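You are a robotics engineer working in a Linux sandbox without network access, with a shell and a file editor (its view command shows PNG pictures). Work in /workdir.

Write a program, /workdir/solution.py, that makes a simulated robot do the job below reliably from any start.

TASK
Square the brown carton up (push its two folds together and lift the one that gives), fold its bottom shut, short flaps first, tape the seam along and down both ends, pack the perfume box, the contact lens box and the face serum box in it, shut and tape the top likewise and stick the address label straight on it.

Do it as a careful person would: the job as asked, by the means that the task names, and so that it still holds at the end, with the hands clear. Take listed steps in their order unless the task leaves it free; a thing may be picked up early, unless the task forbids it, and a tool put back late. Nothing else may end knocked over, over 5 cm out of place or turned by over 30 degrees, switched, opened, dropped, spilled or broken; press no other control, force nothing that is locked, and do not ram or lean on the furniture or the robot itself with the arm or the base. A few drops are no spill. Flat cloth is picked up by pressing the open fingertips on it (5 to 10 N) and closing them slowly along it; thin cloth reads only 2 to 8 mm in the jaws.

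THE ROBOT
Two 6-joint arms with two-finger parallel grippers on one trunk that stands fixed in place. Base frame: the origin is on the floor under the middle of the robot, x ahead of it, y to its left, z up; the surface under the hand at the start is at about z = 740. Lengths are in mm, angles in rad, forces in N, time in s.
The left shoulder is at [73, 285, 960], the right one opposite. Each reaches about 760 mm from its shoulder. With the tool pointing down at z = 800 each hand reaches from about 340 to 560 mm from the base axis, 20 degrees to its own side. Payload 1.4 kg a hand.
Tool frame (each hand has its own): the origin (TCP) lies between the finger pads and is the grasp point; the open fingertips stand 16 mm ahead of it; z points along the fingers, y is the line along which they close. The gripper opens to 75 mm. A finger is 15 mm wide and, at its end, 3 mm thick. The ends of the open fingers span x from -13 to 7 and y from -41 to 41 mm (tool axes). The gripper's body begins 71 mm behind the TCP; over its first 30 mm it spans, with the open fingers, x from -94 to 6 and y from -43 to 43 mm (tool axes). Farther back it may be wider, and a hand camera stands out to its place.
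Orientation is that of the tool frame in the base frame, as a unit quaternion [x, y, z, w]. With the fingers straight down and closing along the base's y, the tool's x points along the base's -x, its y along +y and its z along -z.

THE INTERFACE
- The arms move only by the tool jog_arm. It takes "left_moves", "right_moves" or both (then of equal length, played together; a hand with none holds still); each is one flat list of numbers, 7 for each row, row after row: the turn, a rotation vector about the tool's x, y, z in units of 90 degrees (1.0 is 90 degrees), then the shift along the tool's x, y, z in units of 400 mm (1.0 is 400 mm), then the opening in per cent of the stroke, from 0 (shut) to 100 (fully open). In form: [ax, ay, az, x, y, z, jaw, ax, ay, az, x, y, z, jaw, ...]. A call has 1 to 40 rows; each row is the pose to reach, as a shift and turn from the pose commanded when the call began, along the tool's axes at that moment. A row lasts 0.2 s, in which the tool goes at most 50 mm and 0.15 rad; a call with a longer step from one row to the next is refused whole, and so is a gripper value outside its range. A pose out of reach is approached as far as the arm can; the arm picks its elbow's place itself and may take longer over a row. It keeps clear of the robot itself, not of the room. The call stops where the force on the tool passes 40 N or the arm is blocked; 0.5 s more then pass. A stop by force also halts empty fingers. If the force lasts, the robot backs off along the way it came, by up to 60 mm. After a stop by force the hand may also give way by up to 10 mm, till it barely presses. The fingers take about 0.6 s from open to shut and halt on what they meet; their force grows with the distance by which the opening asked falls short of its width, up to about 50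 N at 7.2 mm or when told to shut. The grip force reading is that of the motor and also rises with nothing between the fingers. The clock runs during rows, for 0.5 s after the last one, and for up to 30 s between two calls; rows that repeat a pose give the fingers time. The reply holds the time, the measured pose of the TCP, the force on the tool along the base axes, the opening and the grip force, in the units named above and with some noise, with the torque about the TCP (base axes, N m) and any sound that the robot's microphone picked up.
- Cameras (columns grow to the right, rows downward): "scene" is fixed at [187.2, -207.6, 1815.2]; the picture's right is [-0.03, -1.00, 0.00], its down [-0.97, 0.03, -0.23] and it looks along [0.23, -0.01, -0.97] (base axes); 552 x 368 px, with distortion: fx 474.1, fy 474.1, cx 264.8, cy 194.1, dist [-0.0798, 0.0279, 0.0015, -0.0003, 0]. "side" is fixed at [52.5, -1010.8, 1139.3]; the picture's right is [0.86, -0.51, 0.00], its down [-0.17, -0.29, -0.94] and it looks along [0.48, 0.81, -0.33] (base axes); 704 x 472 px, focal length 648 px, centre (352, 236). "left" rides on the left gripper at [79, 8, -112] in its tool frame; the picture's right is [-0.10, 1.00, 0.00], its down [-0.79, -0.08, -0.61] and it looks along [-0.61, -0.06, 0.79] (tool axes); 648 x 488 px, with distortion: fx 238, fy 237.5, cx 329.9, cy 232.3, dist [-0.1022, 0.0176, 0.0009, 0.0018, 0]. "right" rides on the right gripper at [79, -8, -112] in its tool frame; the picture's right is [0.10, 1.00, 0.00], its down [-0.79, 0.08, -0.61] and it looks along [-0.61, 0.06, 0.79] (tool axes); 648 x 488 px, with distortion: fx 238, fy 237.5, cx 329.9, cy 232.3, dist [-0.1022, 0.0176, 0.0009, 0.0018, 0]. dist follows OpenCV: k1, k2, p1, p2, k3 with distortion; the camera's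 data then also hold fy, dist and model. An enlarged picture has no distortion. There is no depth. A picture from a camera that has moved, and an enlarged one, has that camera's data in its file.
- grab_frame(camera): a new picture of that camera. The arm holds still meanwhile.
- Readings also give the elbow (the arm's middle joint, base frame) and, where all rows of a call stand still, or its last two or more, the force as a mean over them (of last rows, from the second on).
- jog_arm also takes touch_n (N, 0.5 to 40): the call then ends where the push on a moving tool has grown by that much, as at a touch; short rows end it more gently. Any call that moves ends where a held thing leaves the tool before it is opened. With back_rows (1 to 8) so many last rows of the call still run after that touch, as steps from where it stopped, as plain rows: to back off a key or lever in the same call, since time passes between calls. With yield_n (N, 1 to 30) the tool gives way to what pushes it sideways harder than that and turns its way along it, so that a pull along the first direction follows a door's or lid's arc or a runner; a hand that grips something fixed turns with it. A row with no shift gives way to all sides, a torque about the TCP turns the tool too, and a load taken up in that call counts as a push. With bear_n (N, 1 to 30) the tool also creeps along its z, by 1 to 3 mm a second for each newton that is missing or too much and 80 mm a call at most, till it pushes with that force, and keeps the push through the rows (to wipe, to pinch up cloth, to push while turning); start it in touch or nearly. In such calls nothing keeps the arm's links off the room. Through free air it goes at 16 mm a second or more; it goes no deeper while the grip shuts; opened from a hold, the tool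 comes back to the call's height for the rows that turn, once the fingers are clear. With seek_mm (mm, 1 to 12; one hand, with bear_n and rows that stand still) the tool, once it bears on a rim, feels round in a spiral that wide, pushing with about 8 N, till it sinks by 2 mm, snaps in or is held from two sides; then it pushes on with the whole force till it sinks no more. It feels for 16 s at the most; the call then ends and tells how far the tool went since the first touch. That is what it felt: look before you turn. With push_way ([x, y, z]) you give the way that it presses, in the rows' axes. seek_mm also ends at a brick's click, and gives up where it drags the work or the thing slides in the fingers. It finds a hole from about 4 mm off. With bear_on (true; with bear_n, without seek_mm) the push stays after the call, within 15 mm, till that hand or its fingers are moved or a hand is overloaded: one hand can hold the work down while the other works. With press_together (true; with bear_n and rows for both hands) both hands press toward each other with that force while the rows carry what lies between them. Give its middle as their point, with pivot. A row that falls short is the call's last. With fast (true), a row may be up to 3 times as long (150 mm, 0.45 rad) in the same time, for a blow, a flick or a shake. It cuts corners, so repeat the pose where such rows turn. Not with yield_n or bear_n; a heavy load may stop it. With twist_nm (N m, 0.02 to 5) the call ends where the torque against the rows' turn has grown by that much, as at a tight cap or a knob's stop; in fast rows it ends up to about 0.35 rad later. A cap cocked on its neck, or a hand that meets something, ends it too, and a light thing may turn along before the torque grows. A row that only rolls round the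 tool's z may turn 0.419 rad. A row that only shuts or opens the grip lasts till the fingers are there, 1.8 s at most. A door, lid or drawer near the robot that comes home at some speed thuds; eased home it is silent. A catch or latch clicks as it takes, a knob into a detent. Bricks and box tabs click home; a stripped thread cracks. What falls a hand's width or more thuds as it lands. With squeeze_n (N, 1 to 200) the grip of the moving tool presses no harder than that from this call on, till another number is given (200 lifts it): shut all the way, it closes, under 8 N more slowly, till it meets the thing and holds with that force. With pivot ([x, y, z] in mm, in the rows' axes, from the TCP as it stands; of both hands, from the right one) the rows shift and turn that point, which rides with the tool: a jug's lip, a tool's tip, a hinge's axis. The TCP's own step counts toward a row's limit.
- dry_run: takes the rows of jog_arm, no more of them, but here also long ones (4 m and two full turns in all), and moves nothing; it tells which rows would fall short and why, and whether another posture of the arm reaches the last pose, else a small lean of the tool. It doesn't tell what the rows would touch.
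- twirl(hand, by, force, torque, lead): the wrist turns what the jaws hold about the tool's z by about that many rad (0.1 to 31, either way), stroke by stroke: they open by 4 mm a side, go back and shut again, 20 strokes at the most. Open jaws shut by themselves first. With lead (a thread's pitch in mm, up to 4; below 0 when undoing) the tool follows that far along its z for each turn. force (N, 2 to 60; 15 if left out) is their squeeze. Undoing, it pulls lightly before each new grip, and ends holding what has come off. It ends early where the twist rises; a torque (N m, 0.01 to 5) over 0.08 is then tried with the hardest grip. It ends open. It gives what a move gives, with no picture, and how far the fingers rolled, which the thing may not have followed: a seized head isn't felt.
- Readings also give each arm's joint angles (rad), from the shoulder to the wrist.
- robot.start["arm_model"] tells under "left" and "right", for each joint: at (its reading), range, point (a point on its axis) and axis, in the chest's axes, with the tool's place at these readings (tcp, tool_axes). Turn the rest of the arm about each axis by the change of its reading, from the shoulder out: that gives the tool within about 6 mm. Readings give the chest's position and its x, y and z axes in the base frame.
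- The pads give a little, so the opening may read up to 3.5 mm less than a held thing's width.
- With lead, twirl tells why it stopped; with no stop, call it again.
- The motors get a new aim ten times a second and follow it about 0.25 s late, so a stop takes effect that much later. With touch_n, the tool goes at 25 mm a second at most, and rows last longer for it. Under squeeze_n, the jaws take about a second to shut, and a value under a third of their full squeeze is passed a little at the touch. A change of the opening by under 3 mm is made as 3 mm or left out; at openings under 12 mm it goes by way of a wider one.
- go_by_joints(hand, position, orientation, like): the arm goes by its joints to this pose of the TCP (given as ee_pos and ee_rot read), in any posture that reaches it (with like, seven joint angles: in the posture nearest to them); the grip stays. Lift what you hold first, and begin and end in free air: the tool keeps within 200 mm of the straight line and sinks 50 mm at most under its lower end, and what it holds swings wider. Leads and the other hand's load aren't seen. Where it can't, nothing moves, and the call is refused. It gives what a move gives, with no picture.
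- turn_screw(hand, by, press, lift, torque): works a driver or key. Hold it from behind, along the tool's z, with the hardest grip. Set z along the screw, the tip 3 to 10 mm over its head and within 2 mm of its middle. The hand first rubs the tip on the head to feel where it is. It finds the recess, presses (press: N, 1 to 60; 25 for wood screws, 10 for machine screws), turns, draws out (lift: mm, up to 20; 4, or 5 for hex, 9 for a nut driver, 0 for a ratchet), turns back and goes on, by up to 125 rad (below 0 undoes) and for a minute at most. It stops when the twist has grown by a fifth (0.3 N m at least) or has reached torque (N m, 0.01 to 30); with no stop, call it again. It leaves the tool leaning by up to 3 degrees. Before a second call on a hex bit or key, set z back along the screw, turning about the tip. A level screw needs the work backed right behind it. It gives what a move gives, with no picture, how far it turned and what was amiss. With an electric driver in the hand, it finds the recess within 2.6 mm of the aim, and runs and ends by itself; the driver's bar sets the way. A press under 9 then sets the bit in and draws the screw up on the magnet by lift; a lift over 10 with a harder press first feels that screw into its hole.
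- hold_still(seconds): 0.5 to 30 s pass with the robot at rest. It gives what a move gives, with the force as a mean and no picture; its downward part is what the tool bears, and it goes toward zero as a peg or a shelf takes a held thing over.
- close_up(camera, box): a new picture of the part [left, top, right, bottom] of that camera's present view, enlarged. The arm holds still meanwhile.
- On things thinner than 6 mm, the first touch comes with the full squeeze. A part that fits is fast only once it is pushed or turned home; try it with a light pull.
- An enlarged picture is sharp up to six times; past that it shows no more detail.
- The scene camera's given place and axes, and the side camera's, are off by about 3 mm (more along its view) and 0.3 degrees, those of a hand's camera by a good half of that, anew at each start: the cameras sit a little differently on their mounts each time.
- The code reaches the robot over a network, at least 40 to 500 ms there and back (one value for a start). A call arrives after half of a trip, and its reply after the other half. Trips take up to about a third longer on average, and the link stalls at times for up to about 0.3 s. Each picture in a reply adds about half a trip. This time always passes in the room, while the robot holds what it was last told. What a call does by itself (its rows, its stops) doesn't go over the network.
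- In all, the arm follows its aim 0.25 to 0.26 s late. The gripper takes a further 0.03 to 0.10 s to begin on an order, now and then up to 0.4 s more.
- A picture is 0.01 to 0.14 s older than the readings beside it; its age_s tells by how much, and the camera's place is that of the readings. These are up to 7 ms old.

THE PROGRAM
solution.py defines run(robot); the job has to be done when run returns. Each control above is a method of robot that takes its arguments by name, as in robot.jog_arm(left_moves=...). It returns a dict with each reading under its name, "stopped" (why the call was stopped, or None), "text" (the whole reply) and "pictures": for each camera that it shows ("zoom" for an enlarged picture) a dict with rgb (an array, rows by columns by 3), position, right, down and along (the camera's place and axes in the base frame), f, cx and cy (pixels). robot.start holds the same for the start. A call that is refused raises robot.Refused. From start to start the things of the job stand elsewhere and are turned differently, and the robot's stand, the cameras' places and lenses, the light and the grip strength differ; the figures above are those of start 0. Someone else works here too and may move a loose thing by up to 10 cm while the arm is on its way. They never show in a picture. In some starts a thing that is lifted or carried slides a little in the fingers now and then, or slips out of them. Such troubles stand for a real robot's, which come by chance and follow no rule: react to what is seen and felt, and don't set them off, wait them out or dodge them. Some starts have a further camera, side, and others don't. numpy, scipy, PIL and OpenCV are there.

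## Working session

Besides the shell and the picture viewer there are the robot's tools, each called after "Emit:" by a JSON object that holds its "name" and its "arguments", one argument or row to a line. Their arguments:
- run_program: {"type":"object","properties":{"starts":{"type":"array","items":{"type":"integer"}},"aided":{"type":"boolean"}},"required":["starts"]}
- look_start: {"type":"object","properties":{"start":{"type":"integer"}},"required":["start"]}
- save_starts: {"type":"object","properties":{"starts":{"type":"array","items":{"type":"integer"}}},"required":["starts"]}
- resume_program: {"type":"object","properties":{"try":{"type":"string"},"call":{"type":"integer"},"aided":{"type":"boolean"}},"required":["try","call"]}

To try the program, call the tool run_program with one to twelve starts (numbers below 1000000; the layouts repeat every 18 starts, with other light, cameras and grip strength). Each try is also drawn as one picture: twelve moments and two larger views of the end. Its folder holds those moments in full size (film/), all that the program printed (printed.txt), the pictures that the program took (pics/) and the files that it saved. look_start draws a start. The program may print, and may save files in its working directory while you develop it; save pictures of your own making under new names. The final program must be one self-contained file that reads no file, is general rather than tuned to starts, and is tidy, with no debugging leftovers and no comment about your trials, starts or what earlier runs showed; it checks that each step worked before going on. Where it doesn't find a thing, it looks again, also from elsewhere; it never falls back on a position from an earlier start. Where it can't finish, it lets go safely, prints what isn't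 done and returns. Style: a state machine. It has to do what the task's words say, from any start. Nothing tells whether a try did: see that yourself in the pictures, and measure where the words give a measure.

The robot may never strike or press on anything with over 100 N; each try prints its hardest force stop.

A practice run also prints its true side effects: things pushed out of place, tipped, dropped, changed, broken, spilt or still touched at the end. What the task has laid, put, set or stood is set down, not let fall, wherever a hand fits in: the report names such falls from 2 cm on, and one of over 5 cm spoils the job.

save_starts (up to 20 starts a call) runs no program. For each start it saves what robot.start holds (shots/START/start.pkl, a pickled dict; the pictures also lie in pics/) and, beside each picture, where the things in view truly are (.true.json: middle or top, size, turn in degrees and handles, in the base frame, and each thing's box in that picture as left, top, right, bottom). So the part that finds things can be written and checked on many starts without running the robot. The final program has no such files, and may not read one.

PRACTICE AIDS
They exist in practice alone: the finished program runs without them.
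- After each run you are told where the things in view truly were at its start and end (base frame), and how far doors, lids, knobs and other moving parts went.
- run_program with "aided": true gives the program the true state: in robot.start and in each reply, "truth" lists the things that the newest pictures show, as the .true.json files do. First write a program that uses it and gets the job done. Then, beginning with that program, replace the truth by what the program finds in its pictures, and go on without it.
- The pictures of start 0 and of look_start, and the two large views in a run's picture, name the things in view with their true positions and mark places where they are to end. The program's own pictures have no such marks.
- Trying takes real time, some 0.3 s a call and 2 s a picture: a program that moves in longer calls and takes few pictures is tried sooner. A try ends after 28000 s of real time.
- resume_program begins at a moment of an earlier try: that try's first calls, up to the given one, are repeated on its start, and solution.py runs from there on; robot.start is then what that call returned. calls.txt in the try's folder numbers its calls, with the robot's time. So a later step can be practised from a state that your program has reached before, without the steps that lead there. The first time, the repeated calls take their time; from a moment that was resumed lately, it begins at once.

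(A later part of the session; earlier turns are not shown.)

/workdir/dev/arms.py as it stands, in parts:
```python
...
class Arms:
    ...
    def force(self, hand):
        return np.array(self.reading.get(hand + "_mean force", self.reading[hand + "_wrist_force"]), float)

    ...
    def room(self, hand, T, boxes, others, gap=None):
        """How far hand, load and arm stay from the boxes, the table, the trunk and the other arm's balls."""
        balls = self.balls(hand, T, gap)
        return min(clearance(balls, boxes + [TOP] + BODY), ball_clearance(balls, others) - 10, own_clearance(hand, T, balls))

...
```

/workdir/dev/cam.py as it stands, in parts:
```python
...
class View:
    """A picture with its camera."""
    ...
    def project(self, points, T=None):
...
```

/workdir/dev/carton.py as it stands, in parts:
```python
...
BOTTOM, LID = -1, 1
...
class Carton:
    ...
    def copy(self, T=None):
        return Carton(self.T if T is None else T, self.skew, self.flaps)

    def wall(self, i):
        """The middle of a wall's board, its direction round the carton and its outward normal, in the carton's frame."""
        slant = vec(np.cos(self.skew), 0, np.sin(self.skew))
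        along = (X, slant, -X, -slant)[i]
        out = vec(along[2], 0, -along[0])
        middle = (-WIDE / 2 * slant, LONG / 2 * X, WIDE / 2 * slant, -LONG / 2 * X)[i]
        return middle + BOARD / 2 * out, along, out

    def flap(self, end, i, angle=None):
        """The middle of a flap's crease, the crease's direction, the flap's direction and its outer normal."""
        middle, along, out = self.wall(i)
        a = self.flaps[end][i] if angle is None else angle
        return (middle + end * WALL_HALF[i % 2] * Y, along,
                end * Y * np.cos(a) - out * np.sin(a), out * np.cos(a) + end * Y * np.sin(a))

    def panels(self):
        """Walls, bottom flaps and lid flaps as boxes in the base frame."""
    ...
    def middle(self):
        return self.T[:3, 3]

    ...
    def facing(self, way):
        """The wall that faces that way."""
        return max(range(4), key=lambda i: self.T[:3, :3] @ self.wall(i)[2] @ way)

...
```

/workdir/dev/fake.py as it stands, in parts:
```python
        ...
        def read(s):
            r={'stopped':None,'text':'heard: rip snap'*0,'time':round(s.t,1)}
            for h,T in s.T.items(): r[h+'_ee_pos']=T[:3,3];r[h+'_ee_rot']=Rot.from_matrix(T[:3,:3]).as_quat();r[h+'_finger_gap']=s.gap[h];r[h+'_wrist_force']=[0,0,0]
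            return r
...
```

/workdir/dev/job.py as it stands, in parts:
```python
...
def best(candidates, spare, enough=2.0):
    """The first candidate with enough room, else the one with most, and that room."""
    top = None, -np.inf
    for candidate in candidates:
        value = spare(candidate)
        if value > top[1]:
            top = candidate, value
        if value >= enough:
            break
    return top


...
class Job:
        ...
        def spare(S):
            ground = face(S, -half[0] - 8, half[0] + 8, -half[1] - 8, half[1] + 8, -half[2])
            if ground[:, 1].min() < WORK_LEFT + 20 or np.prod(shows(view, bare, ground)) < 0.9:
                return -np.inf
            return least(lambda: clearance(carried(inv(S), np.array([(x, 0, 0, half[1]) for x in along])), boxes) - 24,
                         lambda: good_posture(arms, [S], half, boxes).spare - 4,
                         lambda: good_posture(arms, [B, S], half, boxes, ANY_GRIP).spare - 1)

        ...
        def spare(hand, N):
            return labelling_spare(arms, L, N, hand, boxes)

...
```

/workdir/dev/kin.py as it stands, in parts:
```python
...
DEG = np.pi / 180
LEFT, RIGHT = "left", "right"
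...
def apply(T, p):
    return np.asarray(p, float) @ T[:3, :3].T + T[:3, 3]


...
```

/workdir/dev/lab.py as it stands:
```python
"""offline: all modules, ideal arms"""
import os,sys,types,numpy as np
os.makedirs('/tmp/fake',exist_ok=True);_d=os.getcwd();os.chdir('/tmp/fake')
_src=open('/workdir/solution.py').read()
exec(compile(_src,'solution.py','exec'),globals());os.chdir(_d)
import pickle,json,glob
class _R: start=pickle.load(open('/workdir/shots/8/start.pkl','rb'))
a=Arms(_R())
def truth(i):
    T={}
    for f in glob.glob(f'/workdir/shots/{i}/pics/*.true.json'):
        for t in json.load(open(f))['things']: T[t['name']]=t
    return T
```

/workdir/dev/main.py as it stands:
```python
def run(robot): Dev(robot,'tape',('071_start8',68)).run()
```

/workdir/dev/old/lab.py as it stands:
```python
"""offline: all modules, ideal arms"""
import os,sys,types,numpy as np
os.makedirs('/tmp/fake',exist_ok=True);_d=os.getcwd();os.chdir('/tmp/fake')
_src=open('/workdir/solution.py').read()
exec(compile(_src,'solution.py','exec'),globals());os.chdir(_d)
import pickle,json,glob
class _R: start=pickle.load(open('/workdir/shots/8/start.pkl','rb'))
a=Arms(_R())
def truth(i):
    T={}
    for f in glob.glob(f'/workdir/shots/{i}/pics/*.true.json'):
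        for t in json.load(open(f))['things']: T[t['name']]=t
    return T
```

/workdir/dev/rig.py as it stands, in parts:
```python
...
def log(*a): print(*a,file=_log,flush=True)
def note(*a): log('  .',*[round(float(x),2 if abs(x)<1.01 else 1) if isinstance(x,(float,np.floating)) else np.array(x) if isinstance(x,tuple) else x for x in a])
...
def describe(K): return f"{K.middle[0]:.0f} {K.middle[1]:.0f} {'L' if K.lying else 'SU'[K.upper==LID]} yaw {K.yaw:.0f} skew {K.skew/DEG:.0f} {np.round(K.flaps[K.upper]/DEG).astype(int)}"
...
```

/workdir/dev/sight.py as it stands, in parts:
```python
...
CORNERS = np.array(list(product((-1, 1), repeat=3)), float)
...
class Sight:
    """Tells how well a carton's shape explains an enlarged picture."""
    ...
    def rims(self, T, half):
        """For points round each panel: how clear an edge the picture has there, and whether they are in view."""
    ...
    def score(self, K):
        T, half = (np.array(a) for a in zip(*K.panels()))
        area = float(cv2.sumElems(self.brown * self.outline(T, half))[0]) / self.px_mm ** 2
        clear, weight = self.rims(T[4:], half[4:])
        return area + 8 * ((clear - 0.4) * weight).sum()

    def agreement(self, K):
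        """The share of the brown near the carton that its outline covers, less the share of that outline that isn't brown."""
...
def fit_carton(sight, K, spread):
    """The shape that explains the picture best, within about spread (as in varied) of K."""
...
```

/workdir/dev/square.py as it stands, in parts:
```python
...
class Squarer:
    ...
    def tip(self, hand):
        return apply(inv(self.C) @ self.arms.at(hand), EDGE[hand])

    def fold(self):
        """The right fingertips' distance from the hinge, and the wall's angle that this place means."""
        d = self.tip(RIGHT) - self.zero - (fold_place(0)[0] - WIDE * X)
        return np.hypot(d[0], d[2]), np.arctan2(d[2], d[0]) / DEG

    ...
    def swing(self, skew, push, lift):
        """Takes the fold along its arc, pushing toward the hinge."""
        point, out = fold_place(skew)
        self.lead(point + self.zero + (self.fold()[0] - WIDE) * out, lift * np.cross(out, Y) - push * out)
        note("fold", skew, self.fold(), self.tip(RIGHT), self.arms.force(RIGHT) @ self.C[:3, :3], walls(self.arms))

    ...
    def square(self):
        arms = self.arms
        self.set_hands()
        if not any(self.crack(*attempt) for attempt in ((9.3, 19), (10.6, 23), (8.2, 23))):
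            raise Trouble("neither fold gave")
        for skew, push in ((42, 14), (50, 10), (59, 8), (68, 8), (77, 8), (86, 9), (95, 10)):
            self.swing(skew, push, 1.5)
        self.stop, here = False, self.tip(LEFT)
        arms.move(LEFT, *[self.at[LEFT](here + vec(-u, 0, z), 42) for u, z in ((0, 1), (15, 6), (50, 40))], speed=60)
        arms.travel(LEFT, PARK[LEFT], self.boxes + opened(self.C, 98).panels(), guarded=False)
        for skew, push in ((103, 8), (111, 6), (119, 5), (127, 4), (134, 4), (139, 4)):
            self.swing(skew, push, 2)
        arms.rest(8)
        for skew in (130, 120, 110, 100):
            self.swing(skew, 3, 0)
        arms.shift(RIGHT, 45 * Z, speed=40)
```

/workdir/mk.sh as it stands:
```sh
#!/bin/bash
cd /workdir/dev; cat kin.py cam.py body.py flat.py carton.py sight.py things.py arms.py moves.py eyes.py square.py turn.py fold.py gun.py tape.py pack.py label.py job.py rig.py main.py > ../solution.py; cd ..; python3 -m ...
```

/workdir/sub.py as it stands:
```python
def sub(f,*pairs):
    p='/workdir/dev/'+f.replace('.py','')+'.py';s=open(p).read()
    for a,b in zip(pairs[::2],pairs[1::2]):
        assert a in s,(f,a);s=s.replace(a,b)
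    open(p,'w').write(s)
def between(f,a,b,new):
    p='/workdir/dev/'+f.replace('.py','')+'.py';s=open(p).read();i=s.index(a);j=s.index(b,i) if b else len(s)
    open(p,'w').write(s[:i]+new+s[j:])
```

View /tmp/a.png

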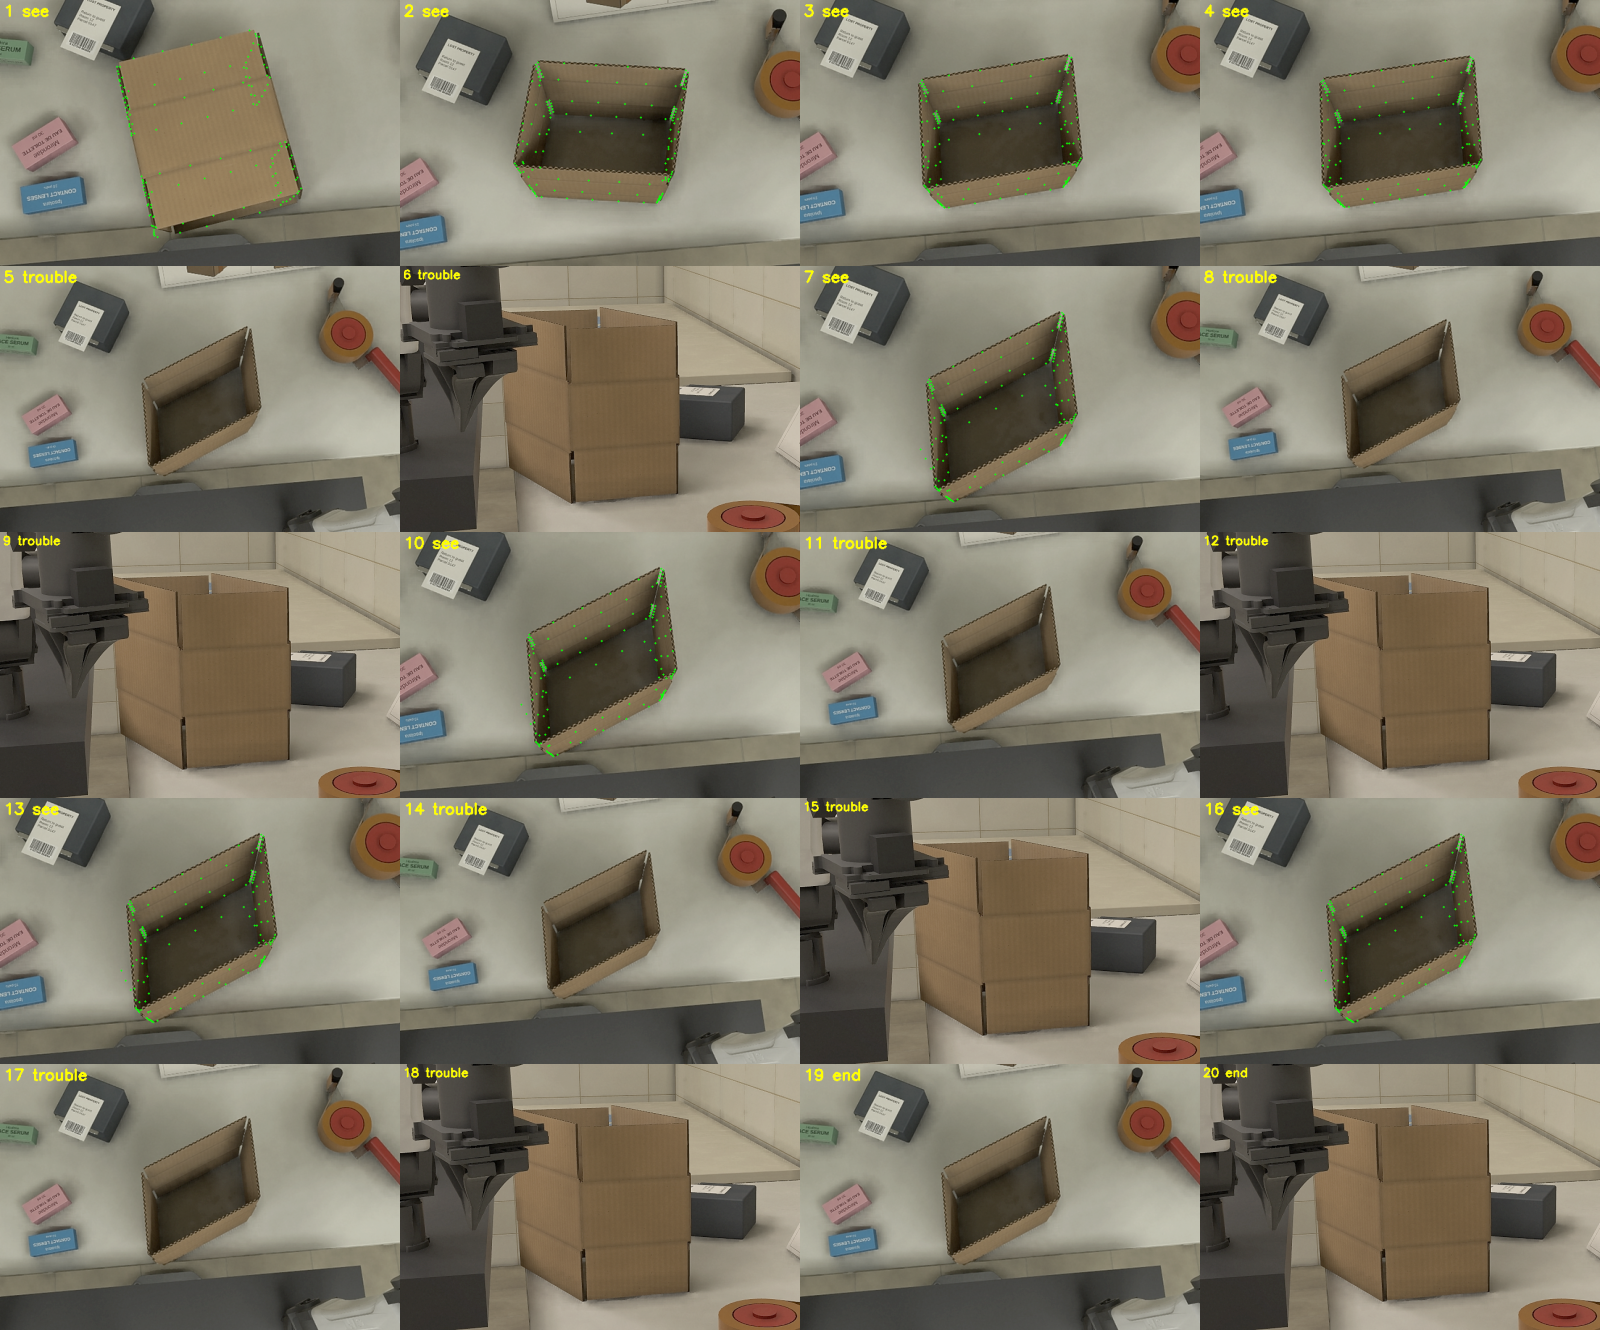

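```bash
cd /workdir && cat dev/sight.py dev/fold.py
```

```text
# ---------------------------------------------------------------- finding the opened carton's shape in a picture

CORNERS = np.array(list(product((-1, 1), repeat=3)), float)
RIM, RIM_WAY = edge_points([(-1, -1, 0), (1, -1, 0), (1, 1, 0), (-1, 1, 0), (-1, -1, 0)], 2 / 14.5)


def covered(view, balls):
    """The pixels that balls cover."""
    mask = np.zeros(view.size[::-1], np.uint8)
    depths = (balls[:, :3] - view.T[:3, 3]) @ view.T[:3, 2]
    for px, radius, depth in zip(view.project(balls[:, :3]), balls[:, 3], depths):
        cv2.circle(mask, tuple(int(v) for v in px), int((radius + 8) * view.f[0] / max(depth, 50)), 1, -1)
    return mask > 0


class Sight:
    """Tells how well a carton's shape explains an enlarged picture."""

    def __init__(self, view, hidden):
        self.view = view
        self.px_mm = view.f[0] / (view.T[2, 3] - TABLE - 100)
        off = np.linalg.norm(view.chroma - np.float32(BROWN_BOARD), axis=2) / np.linalg.norm(BROWN_BOARD)
        self.brown = np.where(hidden | (view.grey < 0.1), 0, np.clip((0.62 - off) * 6, -1, 1)).astype(np.float32)
        for colour in (PINK, BLUE, GREEN):
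            self.brown[cv2.dilate(view.mask(colour).astype(np.uint8), np.ones((5, 5))) > 0] = 0
        logs = np.log(view.level + 0.08)
        dx, dy = (cv2.Sobel(logs, -1, *order) / 8 for order in ((1, 0), (0, 1)))
        self.slopes = cv2.GaussianBlur(np.dstack([(a * b).mean(2) for a, b in ((dx, dx), (dx, dy), (dy, dy))]), (0, 0), self.px_mm)
        self.open = (~hidden).astype(np.float32)

    def outline(self, T, half):
        """The pixels that the panels cover."""
        mask = np.zeros(self.brown.shape, np.uint8)
        corners = np.einsum("pij,pcj->pci", T[:, :3, :3], CORNERS * half[:, None]) + T[:, None, :3, 3]
        for px in self.view.project(corners):
            cv2.fillConvexPoly(mask, cv2.convexHull((px * 16).astype(np.int32)), 1, shift=4)
        return mask

    def rims(self, T, half):
        """For points round each panel: how clear an edge the picture has there, and whether they are in view."""
        points = np.einsum("pij,pcj->pci", T[:, :3, :3], RIM * half[:, None]) + T[:, None, :3, 3]
        px = self.view.project(points)
        tangent = self.view.project(points + np.einsum("pij,cj->pci", T[:, :3, :3], RIM_WAY)) - px
        length = np.linalg.norm(tangent, axis=2) + 1e-6
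        u, v = tangent[..., 1] / length, -tangent[..., 0] / length
        xx, xy, yy = np.moveaxis(self.view.at(self.slopes, px), 2, 0)
        across = np.sqrt(np.maximum(xx * u * u + 2 * xy * u * v + yy * v * v, 0)) * self.px_mm
        eye = np.einsum("pji,pj->pi", T[:, :3, :3], self.view.T[:3, 3] - T[:, :3, 3])
        local = np.einsum("qji,pcqj->pcqi", T[:, :3, :3], points[:, :, None] - T[:, :3, 3])
        share = local[..., 2] / (local[..., 2] - eye[:, 2] + 1e-9)
        hit = local[..., :2] + share[..., None] * (eye[:, :2] - local[..., :2])
        behind = (share > 1e-3) & (share < 1) & (np.abs(hit) < half[:, :2] + 1).all(3)
        weight = ~behind.any(2) * self.view.at(self.open, px) * length / self.px_mm * (np.abs(RIM_WAY) @ half.T).T / 7
        return across / (across + 0.05), weight

    def score(self, K):
        T, half = (np.array(a) for a in zip(*K.panels()))
        area = float(cv2.sumElems(self.brown * self.outline(T, half))[0]) / self.px_mm ** 2
        clear, weight = self.rims(T[4:], half[4:])
        return area + 8 * ((clear - 0.4) * weight).sum()

    def agreement(self, K):
        """The share of the brown near the carton that its outline covers, less the share of that outline that isn't brown."""
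        mask = self.outline(*(np.array(a) for a in zip(*K.panels())))
        size = int(24 * self.px_mm) | 1
        ring = cv2.dilate(mask, np.ones((size, size), np.uint8)) > mask
        rim = mask > cv2.erode(mask, np.ones((size, size), np.uint8))
        return (self.brown[rim].sum() - self.brown[ring].sum()) / (np.abs(self.brown[rim | ring]).sum() + 1)


def varied(K, x):
    """The carton shifted by x[0:2], turned by x[2], skewed by x[3], and with its upper flaps bent by x[4:8] (mm, degrees)."""
    N = K.copy(slid(K.T, vec(x[0], x[1], x[2] * DEG + 1e-9)))
    N.skew = K.skew + x[3] * DEG
    N.flaps[K.upper] += np.asarray(x[4:]) * DEG
    return N.set_down() if K.lying else N


def fit_carton(sight, K, spread):
    """The shape that explains the picture best, within about spread (as in varied) of K."""
    spread = np.array(spread, float)
    free = np.flatnonzero(spread)

    def value(x):
        return sight.score(varied(K, x)) - 60 * ((x[free] / spread[free]) ** 2).sum()

    def climb(x, steps, sizes):
        top = value(x)
        for size, count in sizes:
            for _ in range(8):
                before = top
                for step in steps:
                    wide = 1 if step[:3].any() else count
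                    for trial in [x + n * size * step for n in range(-wide, wide + 1) if n]:
                        trial_value = value(trial)
                        if trial_value > top:
                            top, x = trial_value, trial
                if top - before < 5:
                    break
        return top, x

    single = list(np.eye(8)[free] * vec(1, 1, 0.6, 1, 1, 1, 1, 1))
    upright = (spread[4:] > 0) & (K.flaps[K.upper] < 60 * DEG)
    rims_kept = [np.r_[way[:2], 0, 0, upright * [K.T[:3, :3] @ K.wall(i)[2] @ way / (FLAP * DEG) for i in range(4)]]
                 for way in (X, Y)]
    _, rough = climb(np.zeros(8), single[:3], ((16, 1), (6, 1), (3, 1)))
    starts = [rough + np.r_[8 * way[:2], np.zeros(6)] for way in (0 * X, K.far, -K.far, K.left, -K.left)]
    _, x = max((climb(x, (single + rims_kept)[::-1], ((3, 8), (2, 1))) for x in starts), key=lambda found: found[0])
    top, x = climb(x, single + rims_kept, ((2, 4), (1, 1), (0.5, 1)))
    return varied(K, x), top


def displaced(sight, K):
    """Whether the picture is clearly better explained by the carton standing somewhat elsewhere."""
    steps = [(far * np.cos(a), far * np.sin(a), 0) for far in (24, 60) for a in np.arange(8) * np.pi / 4] + [(0, 0, 14), (0, 0, -14)]
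    return max(sight.score(varied(K, np.r_[step, np.zeros(5)])) for step in steps) > sight.score(K) + 800

# ---------------------------------------------------------------- folding one end

OVERFOLD, ROLLED, GABLE = 150.0, 78.0, 45.0


def hold_posture(arms, K, hand, boxes):
    """A pinch from above on the near long flap; at(bend, back)."""
    end, i = K.upper, K.facing(-K.far)

    def at(option, bend, back=0):
        lean, aside, flip = option
        crease, along, way, _ = K.flap(end, i, bend * DEG)
        own = along * np.sign(K.T[:3, :3] @ along @ K.left) * SIDE[hand]
        z = -way * np.cos(lean * DEG) - own * np.sin(lean * DEG)
        return K.T @ placed(frame(z, flip * own), crease + way * (FLAP - 32 + back) + own * aside)

    def steps(at):
        now = K.flaps[end][i] / DEG
        return [(at(*step), boxes, K.without((end, i))) for step in ((now, 50), (now, 0), (-17, 0))]

    return choose(arms, hand, at, choices((35, 45, 25, 55), (40, 55, 25), (1, -1)), steps, 40, 15)


def splay_posture(arms, K, boxes, others):
    """The right fingertips inside the far long flap; at(gap, radius)."""
    end, i = K.upper, K.facing(K.far)

    def at(option, gap, radius=55):
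        lean, pitch, spin, aside = option
        crease, _, way, out = K.flap(end, i)
        R = rot(K.left, -pitch * DEG) @ leaning(-K.left, lean, -K.left) @ rot(Z, -spin * DEG)
        return placed(R, apply(K.T, crease + way * radius - out * (BOARD / 2 + 2 + gap)) - K.left * aside, (-1.5, 0, 16))

    def steps(at):
        return [(at(30, 95), boxes + K.panels(), []), (at(20), boxes, K.without((end, i))),
                (at(-25), boxes, K.without((end, i))), (at(-70, 43), [], [])]

    options = choices((20, 10, 30), (25, 35, 15), (0, 20, -20, 40, -40), (20, 0, 35))
    return choose(arms, RIGHT, at, options, steps, 0, 12, others)


def short_posture(arms, K, hand, boxes, others):
    """Fingertips on a short flap, close to the held long one; at(bend, gap, inset)."""
    end, own = K.upper, SIDE[hand] * K.left
    i, near = K.facing(own), K.facing(-K.far)
    square = K.copy()
    square.skew = np.pi / 2
    square.T = shifted(K.T, K.T[:3, :3] @ (K.wall(near)[0] - square.wall(near)[0]))

    def at(option, bend, gap=0, inset=9):
        first, last, pitch, spin = option
        crease, _, way, out = square.flap(end, i, bend * DEG)
        lean = np.interp(bend, (0, 90, OVERFOLD), (first, last, 4))
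        inset = np.interp(bend, (60, 120), (inset, 20))
        R = rot(K.left, -pitch * DEG) @ leaning(own, lean, -K.far) @ rot(Z, spin * DEG * SIDE[hand])
        return placed(R, apply(square.T, crease + way * 55 + out * (BOARD / 2 + 1.5 + gap)) + K.far * (inset - WIDE / 2), (5, 0, 16))

    def steps(at):
        rest = square.without((end, i), (end, near), (0, near))
        return [(at(0, 30, 20), boxes + K.panels(), [])] + [(at(b), boxes, rest) for b in np.linspace(0, OVERFOLD, 5)]

    return choose(arms, hand, at, choices((40, 30, 50), (25, 15, 30), (-3, -8, 0), (0, 8, -8)), steps, 0, 8, others)


def corner_posture(arms, K, i, boxes, goal=ROLLED):
    """The left hand's pinch on the corner of a long flap; at(bend, back, carton)."""
    end = K.upper

    def at(lean, bend, back=0, carton=K):
        crease, along, way, _ = K.flap(end, i, bend * DEG)
        own = along * np.sign(K.T[:3, :3] @ along @ K.left)
        R = frame(-way * np.cos(lean * DEG) - own * np.sin(lean * DEG), -way)
        return carton.T @ placed(R, crease + way * 56 + own * (FLAP_HALF[0] - 22), (0, 0, 10 + back))

    def steps(at):
        now, rest = K.flaps[end][i] / DEG, K.without((end, i))
        return ([(at(now, 45), boxes, rest), (at(GABLE, 45), boxes, rest)]
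                + [(at(b), boxes, rest) for b in np.linspace(now, goal, 4)])

    return choose(arms, LEFT, at, (75, 68, 82), steps, 4, 4)


def folding_spare(arms, K, boxes, shorts=True):
    """The least room that the hands have in folding the upper end of a carton that stands there."""
    spare = []
    for hand in HANDS if shorts else ():
        hold = hold_posture(arms, K, hand, boxes)
        others = arms.balls(hand, hold.at(-5), 4)
        spare += [hold.spare - 8, short_posture(arms, K, OTHER[hand], boxes, others).spare - 4]
        if hand == LEFT:
            spare.append(splay_posture(arms, K, boxes, others).spare - 6)
        if min(spare) < -10:
            return min(spare)
    K = K.copy()
    K.flaps[K.upper][[1, 3]] = np.pi / 2
    for way in (-K.far, K.far):
        spare.append(corner_posture(arms, K, K.facing(way), boxes).spare + 2)
        K.flaps[K.upper][K.facing(way)] = GABLE * DEG
    return min(spare)


def pinch(arms, hand, above, on, boxes, opening, squeeze):
    """Takes the board between the fingers."""
    arms.grip(hand, opening, squeeze_n=200)
    arms.travel(hand, above, boxes, keep=12)
    arms.move(hand, on, speed=70)
    arms.grip(hand, 0, squeeze_n=squeeze)
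    note("pinch", hand, arms.gap(hand), arms.miss(hand))
    if not 0.6 < arms.gap(hand) < 6:
        arms.grip(hand, opening, squeeze_n=200)
        arms.move(hand, above, speed=70)
        raise Trouble(f"the {hand} hand didn't get hold of the flap")


def splay(arms, K, hold, boxes):
    """Bends both long flaps outward, so that the short ones pass between them."""
    at = need(splay_posture(arms, K, boxes, arms.balls(LEFT)), "bend the far flap outward")
    arms.grip(RIGHT, 0, squeeze_n=200)
    arms.travel(RIGHT, at(30, 95), boxes + K.panels(), keep=10, guarded=False)
    arms.move(RIGHT, at(15), at(0), speed=60)
    push = [shifted(at(0), d * K.far - d * d / 400 * Z) for d in (20, 40, 55, 70)]
    arms.follow({RIGHT: push, LEFT: [hold(b) for b in (-8, -11, -14, -17)]}, speed=50)
    note("splayed", arms.miss(RIGHT), arms.miss(LEFT))
    arms.follow({RIGHT: push[2::-1] + [at(15), at(30, 95)], LEFT: [hold(b) for b in (-14, -11, -8, -5)]}, speed=70)
    K.flaps[K.upper][K.facing(K.far)] = -2 * DEG


def fold_short(arms, K, hand, boxes):
    """Pushes a short flap well into the carton and keeps it there, so that it springs back to about level."""
    at = need(short_posture(arms, K, hand, boxes, arms.balls(OTHER[hand])), "fold a short flap")
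    i = K.facing(SIDE[hand] * K.left)
    now = min(K.flaps[K.upper][i] / DEG, 70)
    arms.grip(hand, 0, squeeze_n=200)
    arms.travel(hand, at(now, 30, 20), boxes + K.panels(), keep=10, guarded=False)
    for first, last in ((now, 45), (max(now, 45), 90), (90, OVERFOLD)):
        if first < last:
            arms.move(hand, *[at(b) for b in np.linspace(first, last, 5)], speed=50)
            note("short", last, arms.miss(hand), arms.felt(hand, TIP))
    arms.rest(10)
    arms.move(hand, at(130), at(110), at(90), at(70), at(55, 25), speed=60)
    K.flaps[K.upper][i] = 87 * DEG


def fold_shorts(arms, K, hand, boxes):
    """One hand holds the carton by the near long flap while the other folds the short flap on its side."""
    end, near = K.upper, K.facing(-K.far)
    hold = need(hold_posture(arms, K, OTHER[hand], boxes), "hold the carton")
    now = K.flaps[end][near] / DEG
    pinch(arms, OTHER[hand], hold(now, 50), hold(now), boxes + K.panels(), 45, 30)
    arms.move(OTHER[hand], hold(-5), speed=40)
    K.flaps[end][near] = -5 * DEG
    try:
        if hand == RIGHT:
            splay(arms, K, hold, boxes)
        fold_short(arms, K, hand, boxes)
    finally:
        arms.move(OTHER[hand], hold(-2), speed=40)
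        arms.grip(OTHER[hand], 40, squeeze_n=200)
        arms.move(OTHER[hand], hold(-2, 50), speed=80)
        K.flaps[end][near] = -2 * DEG


def fold_long(arms, K, i, boxes):
    """Rolls a long flap down by its corner, so far that it stays half shut."""
    at = need(corner_posture(arms, K, i, boxes), "fold a long flap", -4)
    now = K.flaps[K.upper][i] / DEG
    pinch(arms, LEFT, at(now, 45), at(now), boxes + K.panels(), 30, 35)
    for bend in (12, 24, 36, 48, 60, 70, ROLLED, ROLLED):
        if bend > now:
            arms.press_through({LEFT: [at(bend)]})
            note("long", bend, arms.miss(LEFT), arms.miss(LEFT, at(bend)))
    arms.rest(8)
    arms.press_through({LEFT: [at(65), at(55), at(48)]})
    arms.move(LEFT, at(GABLE), speed=40)
    arms.grip(LEFT, 22, squeeze_n=200)
    arms.move(LEFT, at(GABLE, 45), speed=60)
    K.flaps[K.upper][i] = GABLE * DEG
```

```bash
cd /workdir && ls dev/gone | head -40 | tr '\n' ' '; sed -n 1,75p dev/cam.py; cat > /tmp/t.py <<'E'
exec(open('dev/lab.py').read())
def load(f):
    (rgb,fo,c,T,white),K=pickle.load(open(f,'rb'))
    return rgb,fo,c,T,white,K
E
cat dev/eyes.py | sed -n 1,50p
```

```text
exp0.py fake.py rig.py x_best.py x_dev.py x_flip.py x_fold.py x_pack.py x_tape.py x_turn.py 
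# ---------------------------------------------------------------- pictures

# Colours as (log red/green, log green/blue) against the table's white, and how far they may stray.
BROWN, PINK, BLUE, GREEN = (0.21, 0.31, 0.15), (0.31, -0.12, 0.17), (-0.55, -0.37, 0.3), (-0.26, 0.15, 0.15)
BROWN_BOARD = (0.26, 0.38)
RED, AMBER, TAPE = (0.95, 0.05, 0.4), (0.45, 0.9, 0.35), (0.4, 0.75, 0.28)


class View:
    """A picture with its camera."""

    def __init__(self, data, T=None, white=None):
        self.rgb = np.ascontiguousarray(data["rgb"])
        self.f = vec(data["f"], data.get("fy", data["f"]))
        self.c = vec(data["cx"], data["cy"]) - 0.5
        self.dist = np.zeros(5) if data.get("dist") is None else np.array(data["dist"], float)
        self.T = pose(frame(data["along"], np.array(data["right"])), data["position"]) if T is None else T
        self.size = self.rgb.shape[1::-1]
        self.white = self.table_white() if white is None else white
        self.level = cv2.GaussianBlur(self.rgb.astype(np.float32), (0, 0), 0.8) / self.white.astype(np.float32)
        logs = np.log(self.level + 0.02)
        self.chroma = logs[..., :2] - logs[..., 1:]
        self.grey = self.level.mean(2)
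        self.hidden = self.mount = None

    def table_white(self):
        """The colour of the table top: the commonest bright, nearly grey one."""
        px = self.project(grid(vec(200, -750, TABLE), 8 * X, 8 * Y, 70, 150).reshape(-1, 3))
        px = px[self.inside(px)].round().astype(int)
        rgb = cv2.blur(self.rgb, (3, 3)).astype(float) + 1
        c = rgb[px[:, 1], px[:, 0]] if len(px) > 500 else rgb[::4, ::4].reshape(-1, 3)
        c = c[c[:, 1] > 0.7 * np.percentile(c[:, 1], 90)]
        chroma = np.log(c[:, :2] / c[:, 1:])
        grey = (np.abs(chroma - (0.02, 0.1)) < (0.13, 0.19)).all(1)
        return np.median(c[grey] if grey.sum() > 30 else c, 0)

    def mask(self, colour):
        return (np.linalg.norm(self.chroma - np.float32(colour[:2]), axis=2) < colour[2]) & (self.grey > 0.12)

    def project(self, points, T=None):
        T = self.T if T is None else T
        p = (np.asarray(points, float) - T[:3, 3]) @ T[:3, :3]
        depth = np.maximum(p[..., 2], 1.0)
        x, y = np.clip(p[..., 0] / depth, -4, 4), np.clip(p[..., 1] / depth, -4, 4)
        k1, k2, p1, p2, k3 = self.dist
        r2 = x * x + y * y
        k = 1 + r2 * (k1 + r2 * (k2 + r2 * k3))
        u = x * k + 2 * p1 * x * y + p2 * (r2 + 2 * x * x)
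        v = y * k + p1 * (r2 + 2 * y * y) + 2 * p2 * x * y
        return np.stack([u, v], -1) * self.f + self.c

    def rays(self, pixels):
        K = np.array([[self.f[0], 0, self.c[0]], [0, self.f[1], self.c[1]], [0, 0, 1]])
        px = np.asarray(pixels, float).reshape(-1, 1, 2)
        xy = cv2.undistortPointsIter(px, K, self.dist, None, None, (cv2.TERM_CRITERIA_COUNT, 30, 0))[:, 0]
        return np.column_stack([xy, np.ones(len(xy))]) @ self.T[:3, :3].T

    def on_level(self, pixels, z):
        d = self.rays(pixels)
        return self.T[:3, 3] + d * ((z - self.T[2, 3]) / d[:, 2])[:, None]

    def inside(self, px, margin=0):
        return np.all((px >= margin) & (px <= np.array(self.size) - 1 - margin), -1)

    def at(self, image, px):
        px = px.astype(np.float32)
        return cv2.remap(image, px[..., 0], px[..., 1], cv2.INTER_LINEAR)

    def sample(self, image, points):
        return self.at(image, self.project(points))

    def tint(self, colour):
        """How much of a colour each pixel has; grey and black give none."""
        way = vec(colour[0], colour[1]) / (colour[0] ** 2 + colour[1] ** 2)

# ---------------------------------------------------------------- cameras and calibration

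FIX_SPREAD = np.r_[np.full(6, 2.5 * DEG), 10, 10, 6]
MODEL_SPREAD = np.r_[np.full(3, 0.25 * DEG), np.full(3, 1.2)]


class Eyes:
    """Takes pictures and gives each its camera's true pose."""

    def __init__(self, robot, arms):
        self.robot, self.arms = robot, arms
        pictures = robot.start["pictures"]
        self.mount = {h: inv(arms.raw(h)) @ View(pictures[h]).T for h in HANDS}
        self.lens = {name: View(pictures[name]) for name in (*HANDS, "scene")}
        self.white = {}

    def look(self, camera):
        reply = self.robot.grab_frame(camera=camera)
        data = reply["pictures"][camera]
        if camera not in HANDS:
            view = View(data)
            self.white[camera] = view.white
            return view
        raw = View(data, white=np.ones(3)).T @ inv(self.mount[camera])
        view = View(data, self.arms.true(camera, raw) @ self.mount[camera])
        view.raw, view.mount = raw, self.mount[camera]
        view.hidden = own_hand(view, self.arms.gap(camera))
        return view

    def zoom(self, point, radius):
        """An enlarged scene picture round a point."""
        lens = self.lens["scene"]
        middle = lens.project(point)
        half = radius * lens.f[0] / np.linalg.norm(lens.T[:3, 3] - point) * vec(1.3, 1)
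        box = np.r_[np.maximum(middle - half, 0), np.minimum(middle + half, lens.size)]
        reply = self.robot.close_up(camera="scene", box=[int(v) for v in box])
        return View(reply["pictures"]["zoom"], white=self.white["scene"])

    def sight(self, point):
        """An enlarged picture for finding the carton in, but for what the arms hide."""
        view = self.zoom(point, 200)
        balls = []
        for hand in HANDS:
            _, joints, _ = chain(hand, self.arms.solve(hand, self.arms.at(hand))[0])
            balls += [self.arms.balls(hand), [np.r_[joints[1] + s * (joints[2] - joints[1]), 45] for s in np.linspace(0, 1, 6)]]
        return Sight(view, covered(view, np.vstack(balls)))

    def go_looking(self, hand, point, way, distances, boxes):
        """Takes the hand to where its camera sees a point, looking about that way."""
```

```bash
cd /workdir && cat >> dev/lab.py <<'E'
def seen(f):
    (rgb,fo,c,T,white),K=pickle.load(open(f,'rb'))
    v=View(dict(rgb=rgb,f=fo[0],fy=fo[1],cx=c[0]+.5,cy=c[1]+.5),T,white)
    return Sight(v,np.zeros(rgb.shape[:2],bool)),K
def tile(ims,n,w=500):
    ims=[cv2.resize(i if i.ndim==3 else np.dstack([i]*3),(w,w*3//4),interpolation=cv2.INTER_AREA) for i in ims]
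    ims+=[np.zeros_like(ims[0])]*(-len(ims)%n)
    cv2.imwrite('/tmp/a.png',np.vstack([np.hstack(ims[i:i+n]) for i in range(0,len(ims),n)])[:,:,::-1])
E
cat > /tmp/t.py <<'E'
exec(open('dev/lab.py').read())
S,K=seen('runs/073_start8/see002.pkl')
v=S.view
for name,p in (('floor',K.middle*(1,1,0)+(20,0,740)),('far flap',apply(K.T,K.flap(K.upper,K.facing(K.far))[0])+30*Z),('far wall',apply(K.T,K.wall(K.facing(K.far))[0])),('far low',apply(K.T,K.wall(K.facing(K.far))[0])-90*Z),('near wall',apply(K.T,K.wall(K.facing(-K.far))[0]))):
    px=v.project(p).astype(int);print(name,v.grey[px[1],px[0]].round(2),np.round(v.chroma[px[1],px[0]]*100),S.brown[px[1],px[0]].round(2))
for f in (0,10,20,35,51):
    N=K.copy();N.flaps[K.upper][0]=f*DEG;T,h=(np.array(x) for x in zip(*N.panels()));c,w=S.rims(T[4:],h[4:]);print(f,round(S.score(N)),round(8*((c-.4)*w).sum()))
tile([v.rgb,((S.brown+1)*127).astype(np.uint8)],2)
E
python3 /tmp/t.py
```

```text
floor 0.25 [12. 24.] 1.0
far flap 0.56 [16. 22.] 1.0
far wall 0.48 [17. 23.] 1.0
far low 0.28 [16. 28.] 1.0
near wall 0.57 [19. 26.] 1.0
0 35039 3471
10 36563 2275
20 38980 2239
35 41865 2080
51 44187 2193
```

View /tmp/a.png

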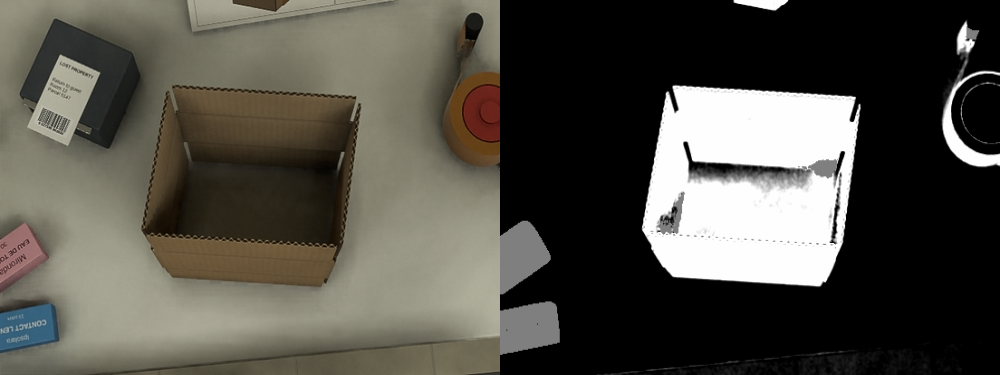

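```bash
cd /workdir && cat > /tmp/e.py <<'E'
from sub import *
sub('sight','''        logs = np.log(view.level + 0.08)
''','''        lit = np.percentile(view.grey[self.brown > 0], 75) if self.brown.max() > 0 else 1.0
        self.deep = np.where(hidden, 0, np.maximum(np.clip((0.6 - view.grey / lit) * 10, -1, 1), -self.brown)).astype(np.float32)
        logs = np.log(view.level + 0.08)
''')
between('sight','    def outline(','    def rims(','''    def fill(self, shapes):
        """The pixels that the hulls of some sets of points cover."""
        mask = np.zeros(self.brown.shape, np.uint8)
        for px in self.view.project(shapes):
            cv2.fillConvexPoly(mask, cv2.convexHull((px * 16).astype(np.int32)), 1, shift=4)
        return mask

    def outline(self, K, T, half):
        """The pixels that the carton covers, and those where its inside shows down to the lower creases."""
        corners = np.einsum("pij,pcj->pci", T[:, :3, :3], CORNERS * half[:, None]) + T[:, None, :3, 3]
        upper, lower = (corners[4:8], corners[8:]) if K.upper == BOTTOM else (corners[8:], corners[4:8])
        front, walls = self.fill(np.vstack([corners[:4], upper])), corners[:4].reshape(-1, 3)
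        whole = front | self.fill(lower) | self.fill(walls[None])
        return whole, self.fill(walls[walls[:, 2] < K.middle[2]][None]) & (1 - front) * (not K.lying)

''')
sub('sight','''        area = float(cv2.sumElems(self.brown * self.outline(T, half))[0]) / self.px_mm ** 2
''','''        whole, inside = self.outline(K, T, half)
        area = (cv2.sumElems(self.brown * whole)[0] + 0.3 * cv2.sumElems(self.deep * inside)[0]) / self.px_mm ** 2
''','''        mask = self.outline(*(np.array(a) for a in zip(*K.panels())))
''','''        mask, _ = self.outline(K, *(np.array(a) for a in zip(*K.panels())))
''')
E
python3 /tmp/e.py && ./mk.sh && cat > /tmp/t.py <<'E'
exec(open('dev/lab.py').read())
import time
for n in (1,2,3,7):
    S,K=seen(f'runs/073_start8/see{n:03d}.pkl');K.flaps[K.upper][:]=0
    t=time.time();N,sc=fit_carton(S,K,(15,15,6,10,*[8*(not K.lying)]*4));print(describe(N),round(S.agreement(N),2),round(time.time()-t,1))
S,K=seen('runs/073_start8/see002.pkl')
for f in (0,10,20,35,51):
    N=K.copy();N.flaps[K.upper][0]=f*DEG;print(f,round(S.score(N)))
E
python3 /tmp/t.py
```

```text
336 -68 L yaw 10 skew 82 [0 0 0 0] 0.89 1.3
381 -143 S yaw -8 skew 84 [-1  1  2  1] 0.9 3.4
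341 -138 S yaw 5 skew 84 [-1  1  2  1] 0.91 3.9
322 -135 S yaw 23 skew 68 [-2 -2  2  4] 0.93 3.8
0 51283
10 49205
20 48370
35 47221
51 46607
```

```bash
cd /workdir && cat > /tmp/e.py <<'E'
from sub import *
sub('job','''    """The first candidate with enough room, else the one with most, and that room."""
    top = None, -np.inf
    for candidate in candidates:
        value = spare(candidate)
        if value > top[1]:
            top = candidate, value
        if value >= enough:
            break''','''    """The first candidate with enough room, else the one with most, and that room. The demand eases as the search goes on."""
    top = None, -np.inf
    for n, candidate in enumerate(candidates):
        value = spare(candidate)
        if value > top[1]:
            top = candidate, value
        if top[1] >= enough - min(0.08 * n, 4):
            break''')
sub('square','(134, 4), (139, 4))','(133, 4), (136, 4))')
sub('square','''        note("fold", skew, self.fold(), self.tip(RIGHT), self.arms.force(RIGHT) @ self.C[:3, :3], walls(self.arms))''','''        if skew in (35, 95, 136): note("fold", skew, self.fold(), self.arms.force(RIGHT) @ self.C[:3, :3])''')
E
python3 /tmp/e.py && echo "def run(robot): Dev(robot,None,('073_start8',143)).run()" > dev/main.py && ./mk.sh && ls runs/073_start8/*.ck
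```

```text
runs/073_start8/fold_shorts_215.ck
runs/073_start8/fold_shorts_226.ck
runs/073_start8/fold_shorts_237.ck
runs/073_start8/fold_shorts_248.ck
runs/073_start8/square_68.ck
runs/073_start8/stand_up_143.ck
runs/073_start8/stand_up_154.ck
```

Emit:
{"name": "resume_program", "arguments": {
  "try": "073_start8",
  "call": 143,
  "aided": true
}}

```text
start 8: the program ran to its end; ended at 719 s after 295 calls; force stops 0; side effects: none; picture: runs/074_start8/film.png
truly, at the start (base frame, mm): brown carton middle [340.0, -108.0, 742.0], turned -79.0 degrees; perfume box middle [357.0, 194.0, 758.0], turned 119.0 degrees; brown carton inside top [296.0, -117.0, 818.0], turned -79.0 degrees; contact lens box middle [272.0, 184.0, 753.0], turned 95.0 degrees; face serum box middle [526.0, 264.0, 757.0], turned -100.0 degrees; address label middle [535.0, 101.0, 815.0], turned -118.0 degrees; brown carton left wall middle [334.0, -79.0, 748.0], turned to 2.0 degrees (shut 90.0, open 0.0); brown carton left bottom flap middle [251.0, -96.0, 748.0], turned to 0.0 degrees (shut 90.0, open 0.0); brown carton front bottom flap middle [253.0, -126.0, 742.0], turned to 0.0 degrees (shut 90.0, open 0.0); brown carton left top flap middle [417.0, -62.0, 748.0], turned to 0.0 degrees (shut 90.0, open 0.0); brown carton back wall middle [370.0, -255.0, 751.0], turned to 178.0 degrees (shut 90.0, open 0.0); brown carton front top flap middle [427.0, -91.0, 742.0], turned to 0.0 degrees (shut 90.0, open 0.0); brown carton back bottom flap middle [283.0, -273.0, 751.0], turned to 0.0 degrees (shut 90.0, open 0.0); brown carton right wall middle [376.0, -285.0, 744.0], turned to 2.0 degrees (shut 90.0, open 0.0); brown carton right bottom flap middle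 [293.0, -302.0, 744.0], turned to -0.0 degrees (shut 90.0, open 0.0); brown carton back top flap middle [457.0, -238.0, 751.0], turned to 0.0 degrees (shut 90.0, open 0.0)
truly, at the end (base frame, mm): brown carton middle [453.0, -32.0, 792.0], turned -38.0 degrees; perfume box middle [357.0, 194.0, 758.0], turned 119.0 degrees; brown carton inside top [406.0, -93.0, 748.0], turned -38.0 degrees; contact lens box middle [272.0, 184.0, 753.0], turned 95.0 degrees; face serum box middle [526.0, 264.0, 757.0], turned -100.0 degrees; address label middle [535.0, 101.0, 815.0], turned -118.0 degrees; red tape gun middle [450.0, -498.0, 769.0], turned 32.0 degrees
truly, parts that move: brown carton left wall turns from 90 (shut) to 0 (open) degrees: 2 at the start, 2 to 135 on the way, 88.1 at the end; brown carton left bottom flap turns from 90 (shut) to 0 (open) degrees: 0 at the start, 0 to 141.5 on the way, 90 at the end; brown carton front bottom flap turns from 90 (shut) to 0 (open) degrees: 0 at the start, -24.5 to 90.3 on the way, 90.2 at the end; brown carton left top flap turns from 90 (shut) to 0 (open) degrees: 0 at the start, 0 to 9.8 on the way, 4.8 at the end; brown carton back wall turns from 90 (shut) to 0 (open) degrees: 178 at the start, 45 to 178 on the way, 91.9 at the end; brown carton front top flap turns from 90 (shut) to 0 (open) degrees: 0 at the start, -0.3 to 6.6 on the way, 0.6 at the end; brown carton back bottom flap turns from 90 (shut) to 0 (open) degrees: 0 at the start, -21 to 90.3 on the way, 90.3 at the end; brown carton right wall turns from 90 (shut) to 0 (open) degrees: 2 at the start, 2 to 135 on the way, 88.1 at the end
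pack: no room to carry the carton
pack: no room to carry the carton
pack: no room to carry the carton
pack: no room to carry the carton
pack: no room to carry the carton
pack: I didn't manage to pack the face serum box
Not done: packing the face serum box, packing the contact lens box, packing the perfume box, taping the top, the label
```

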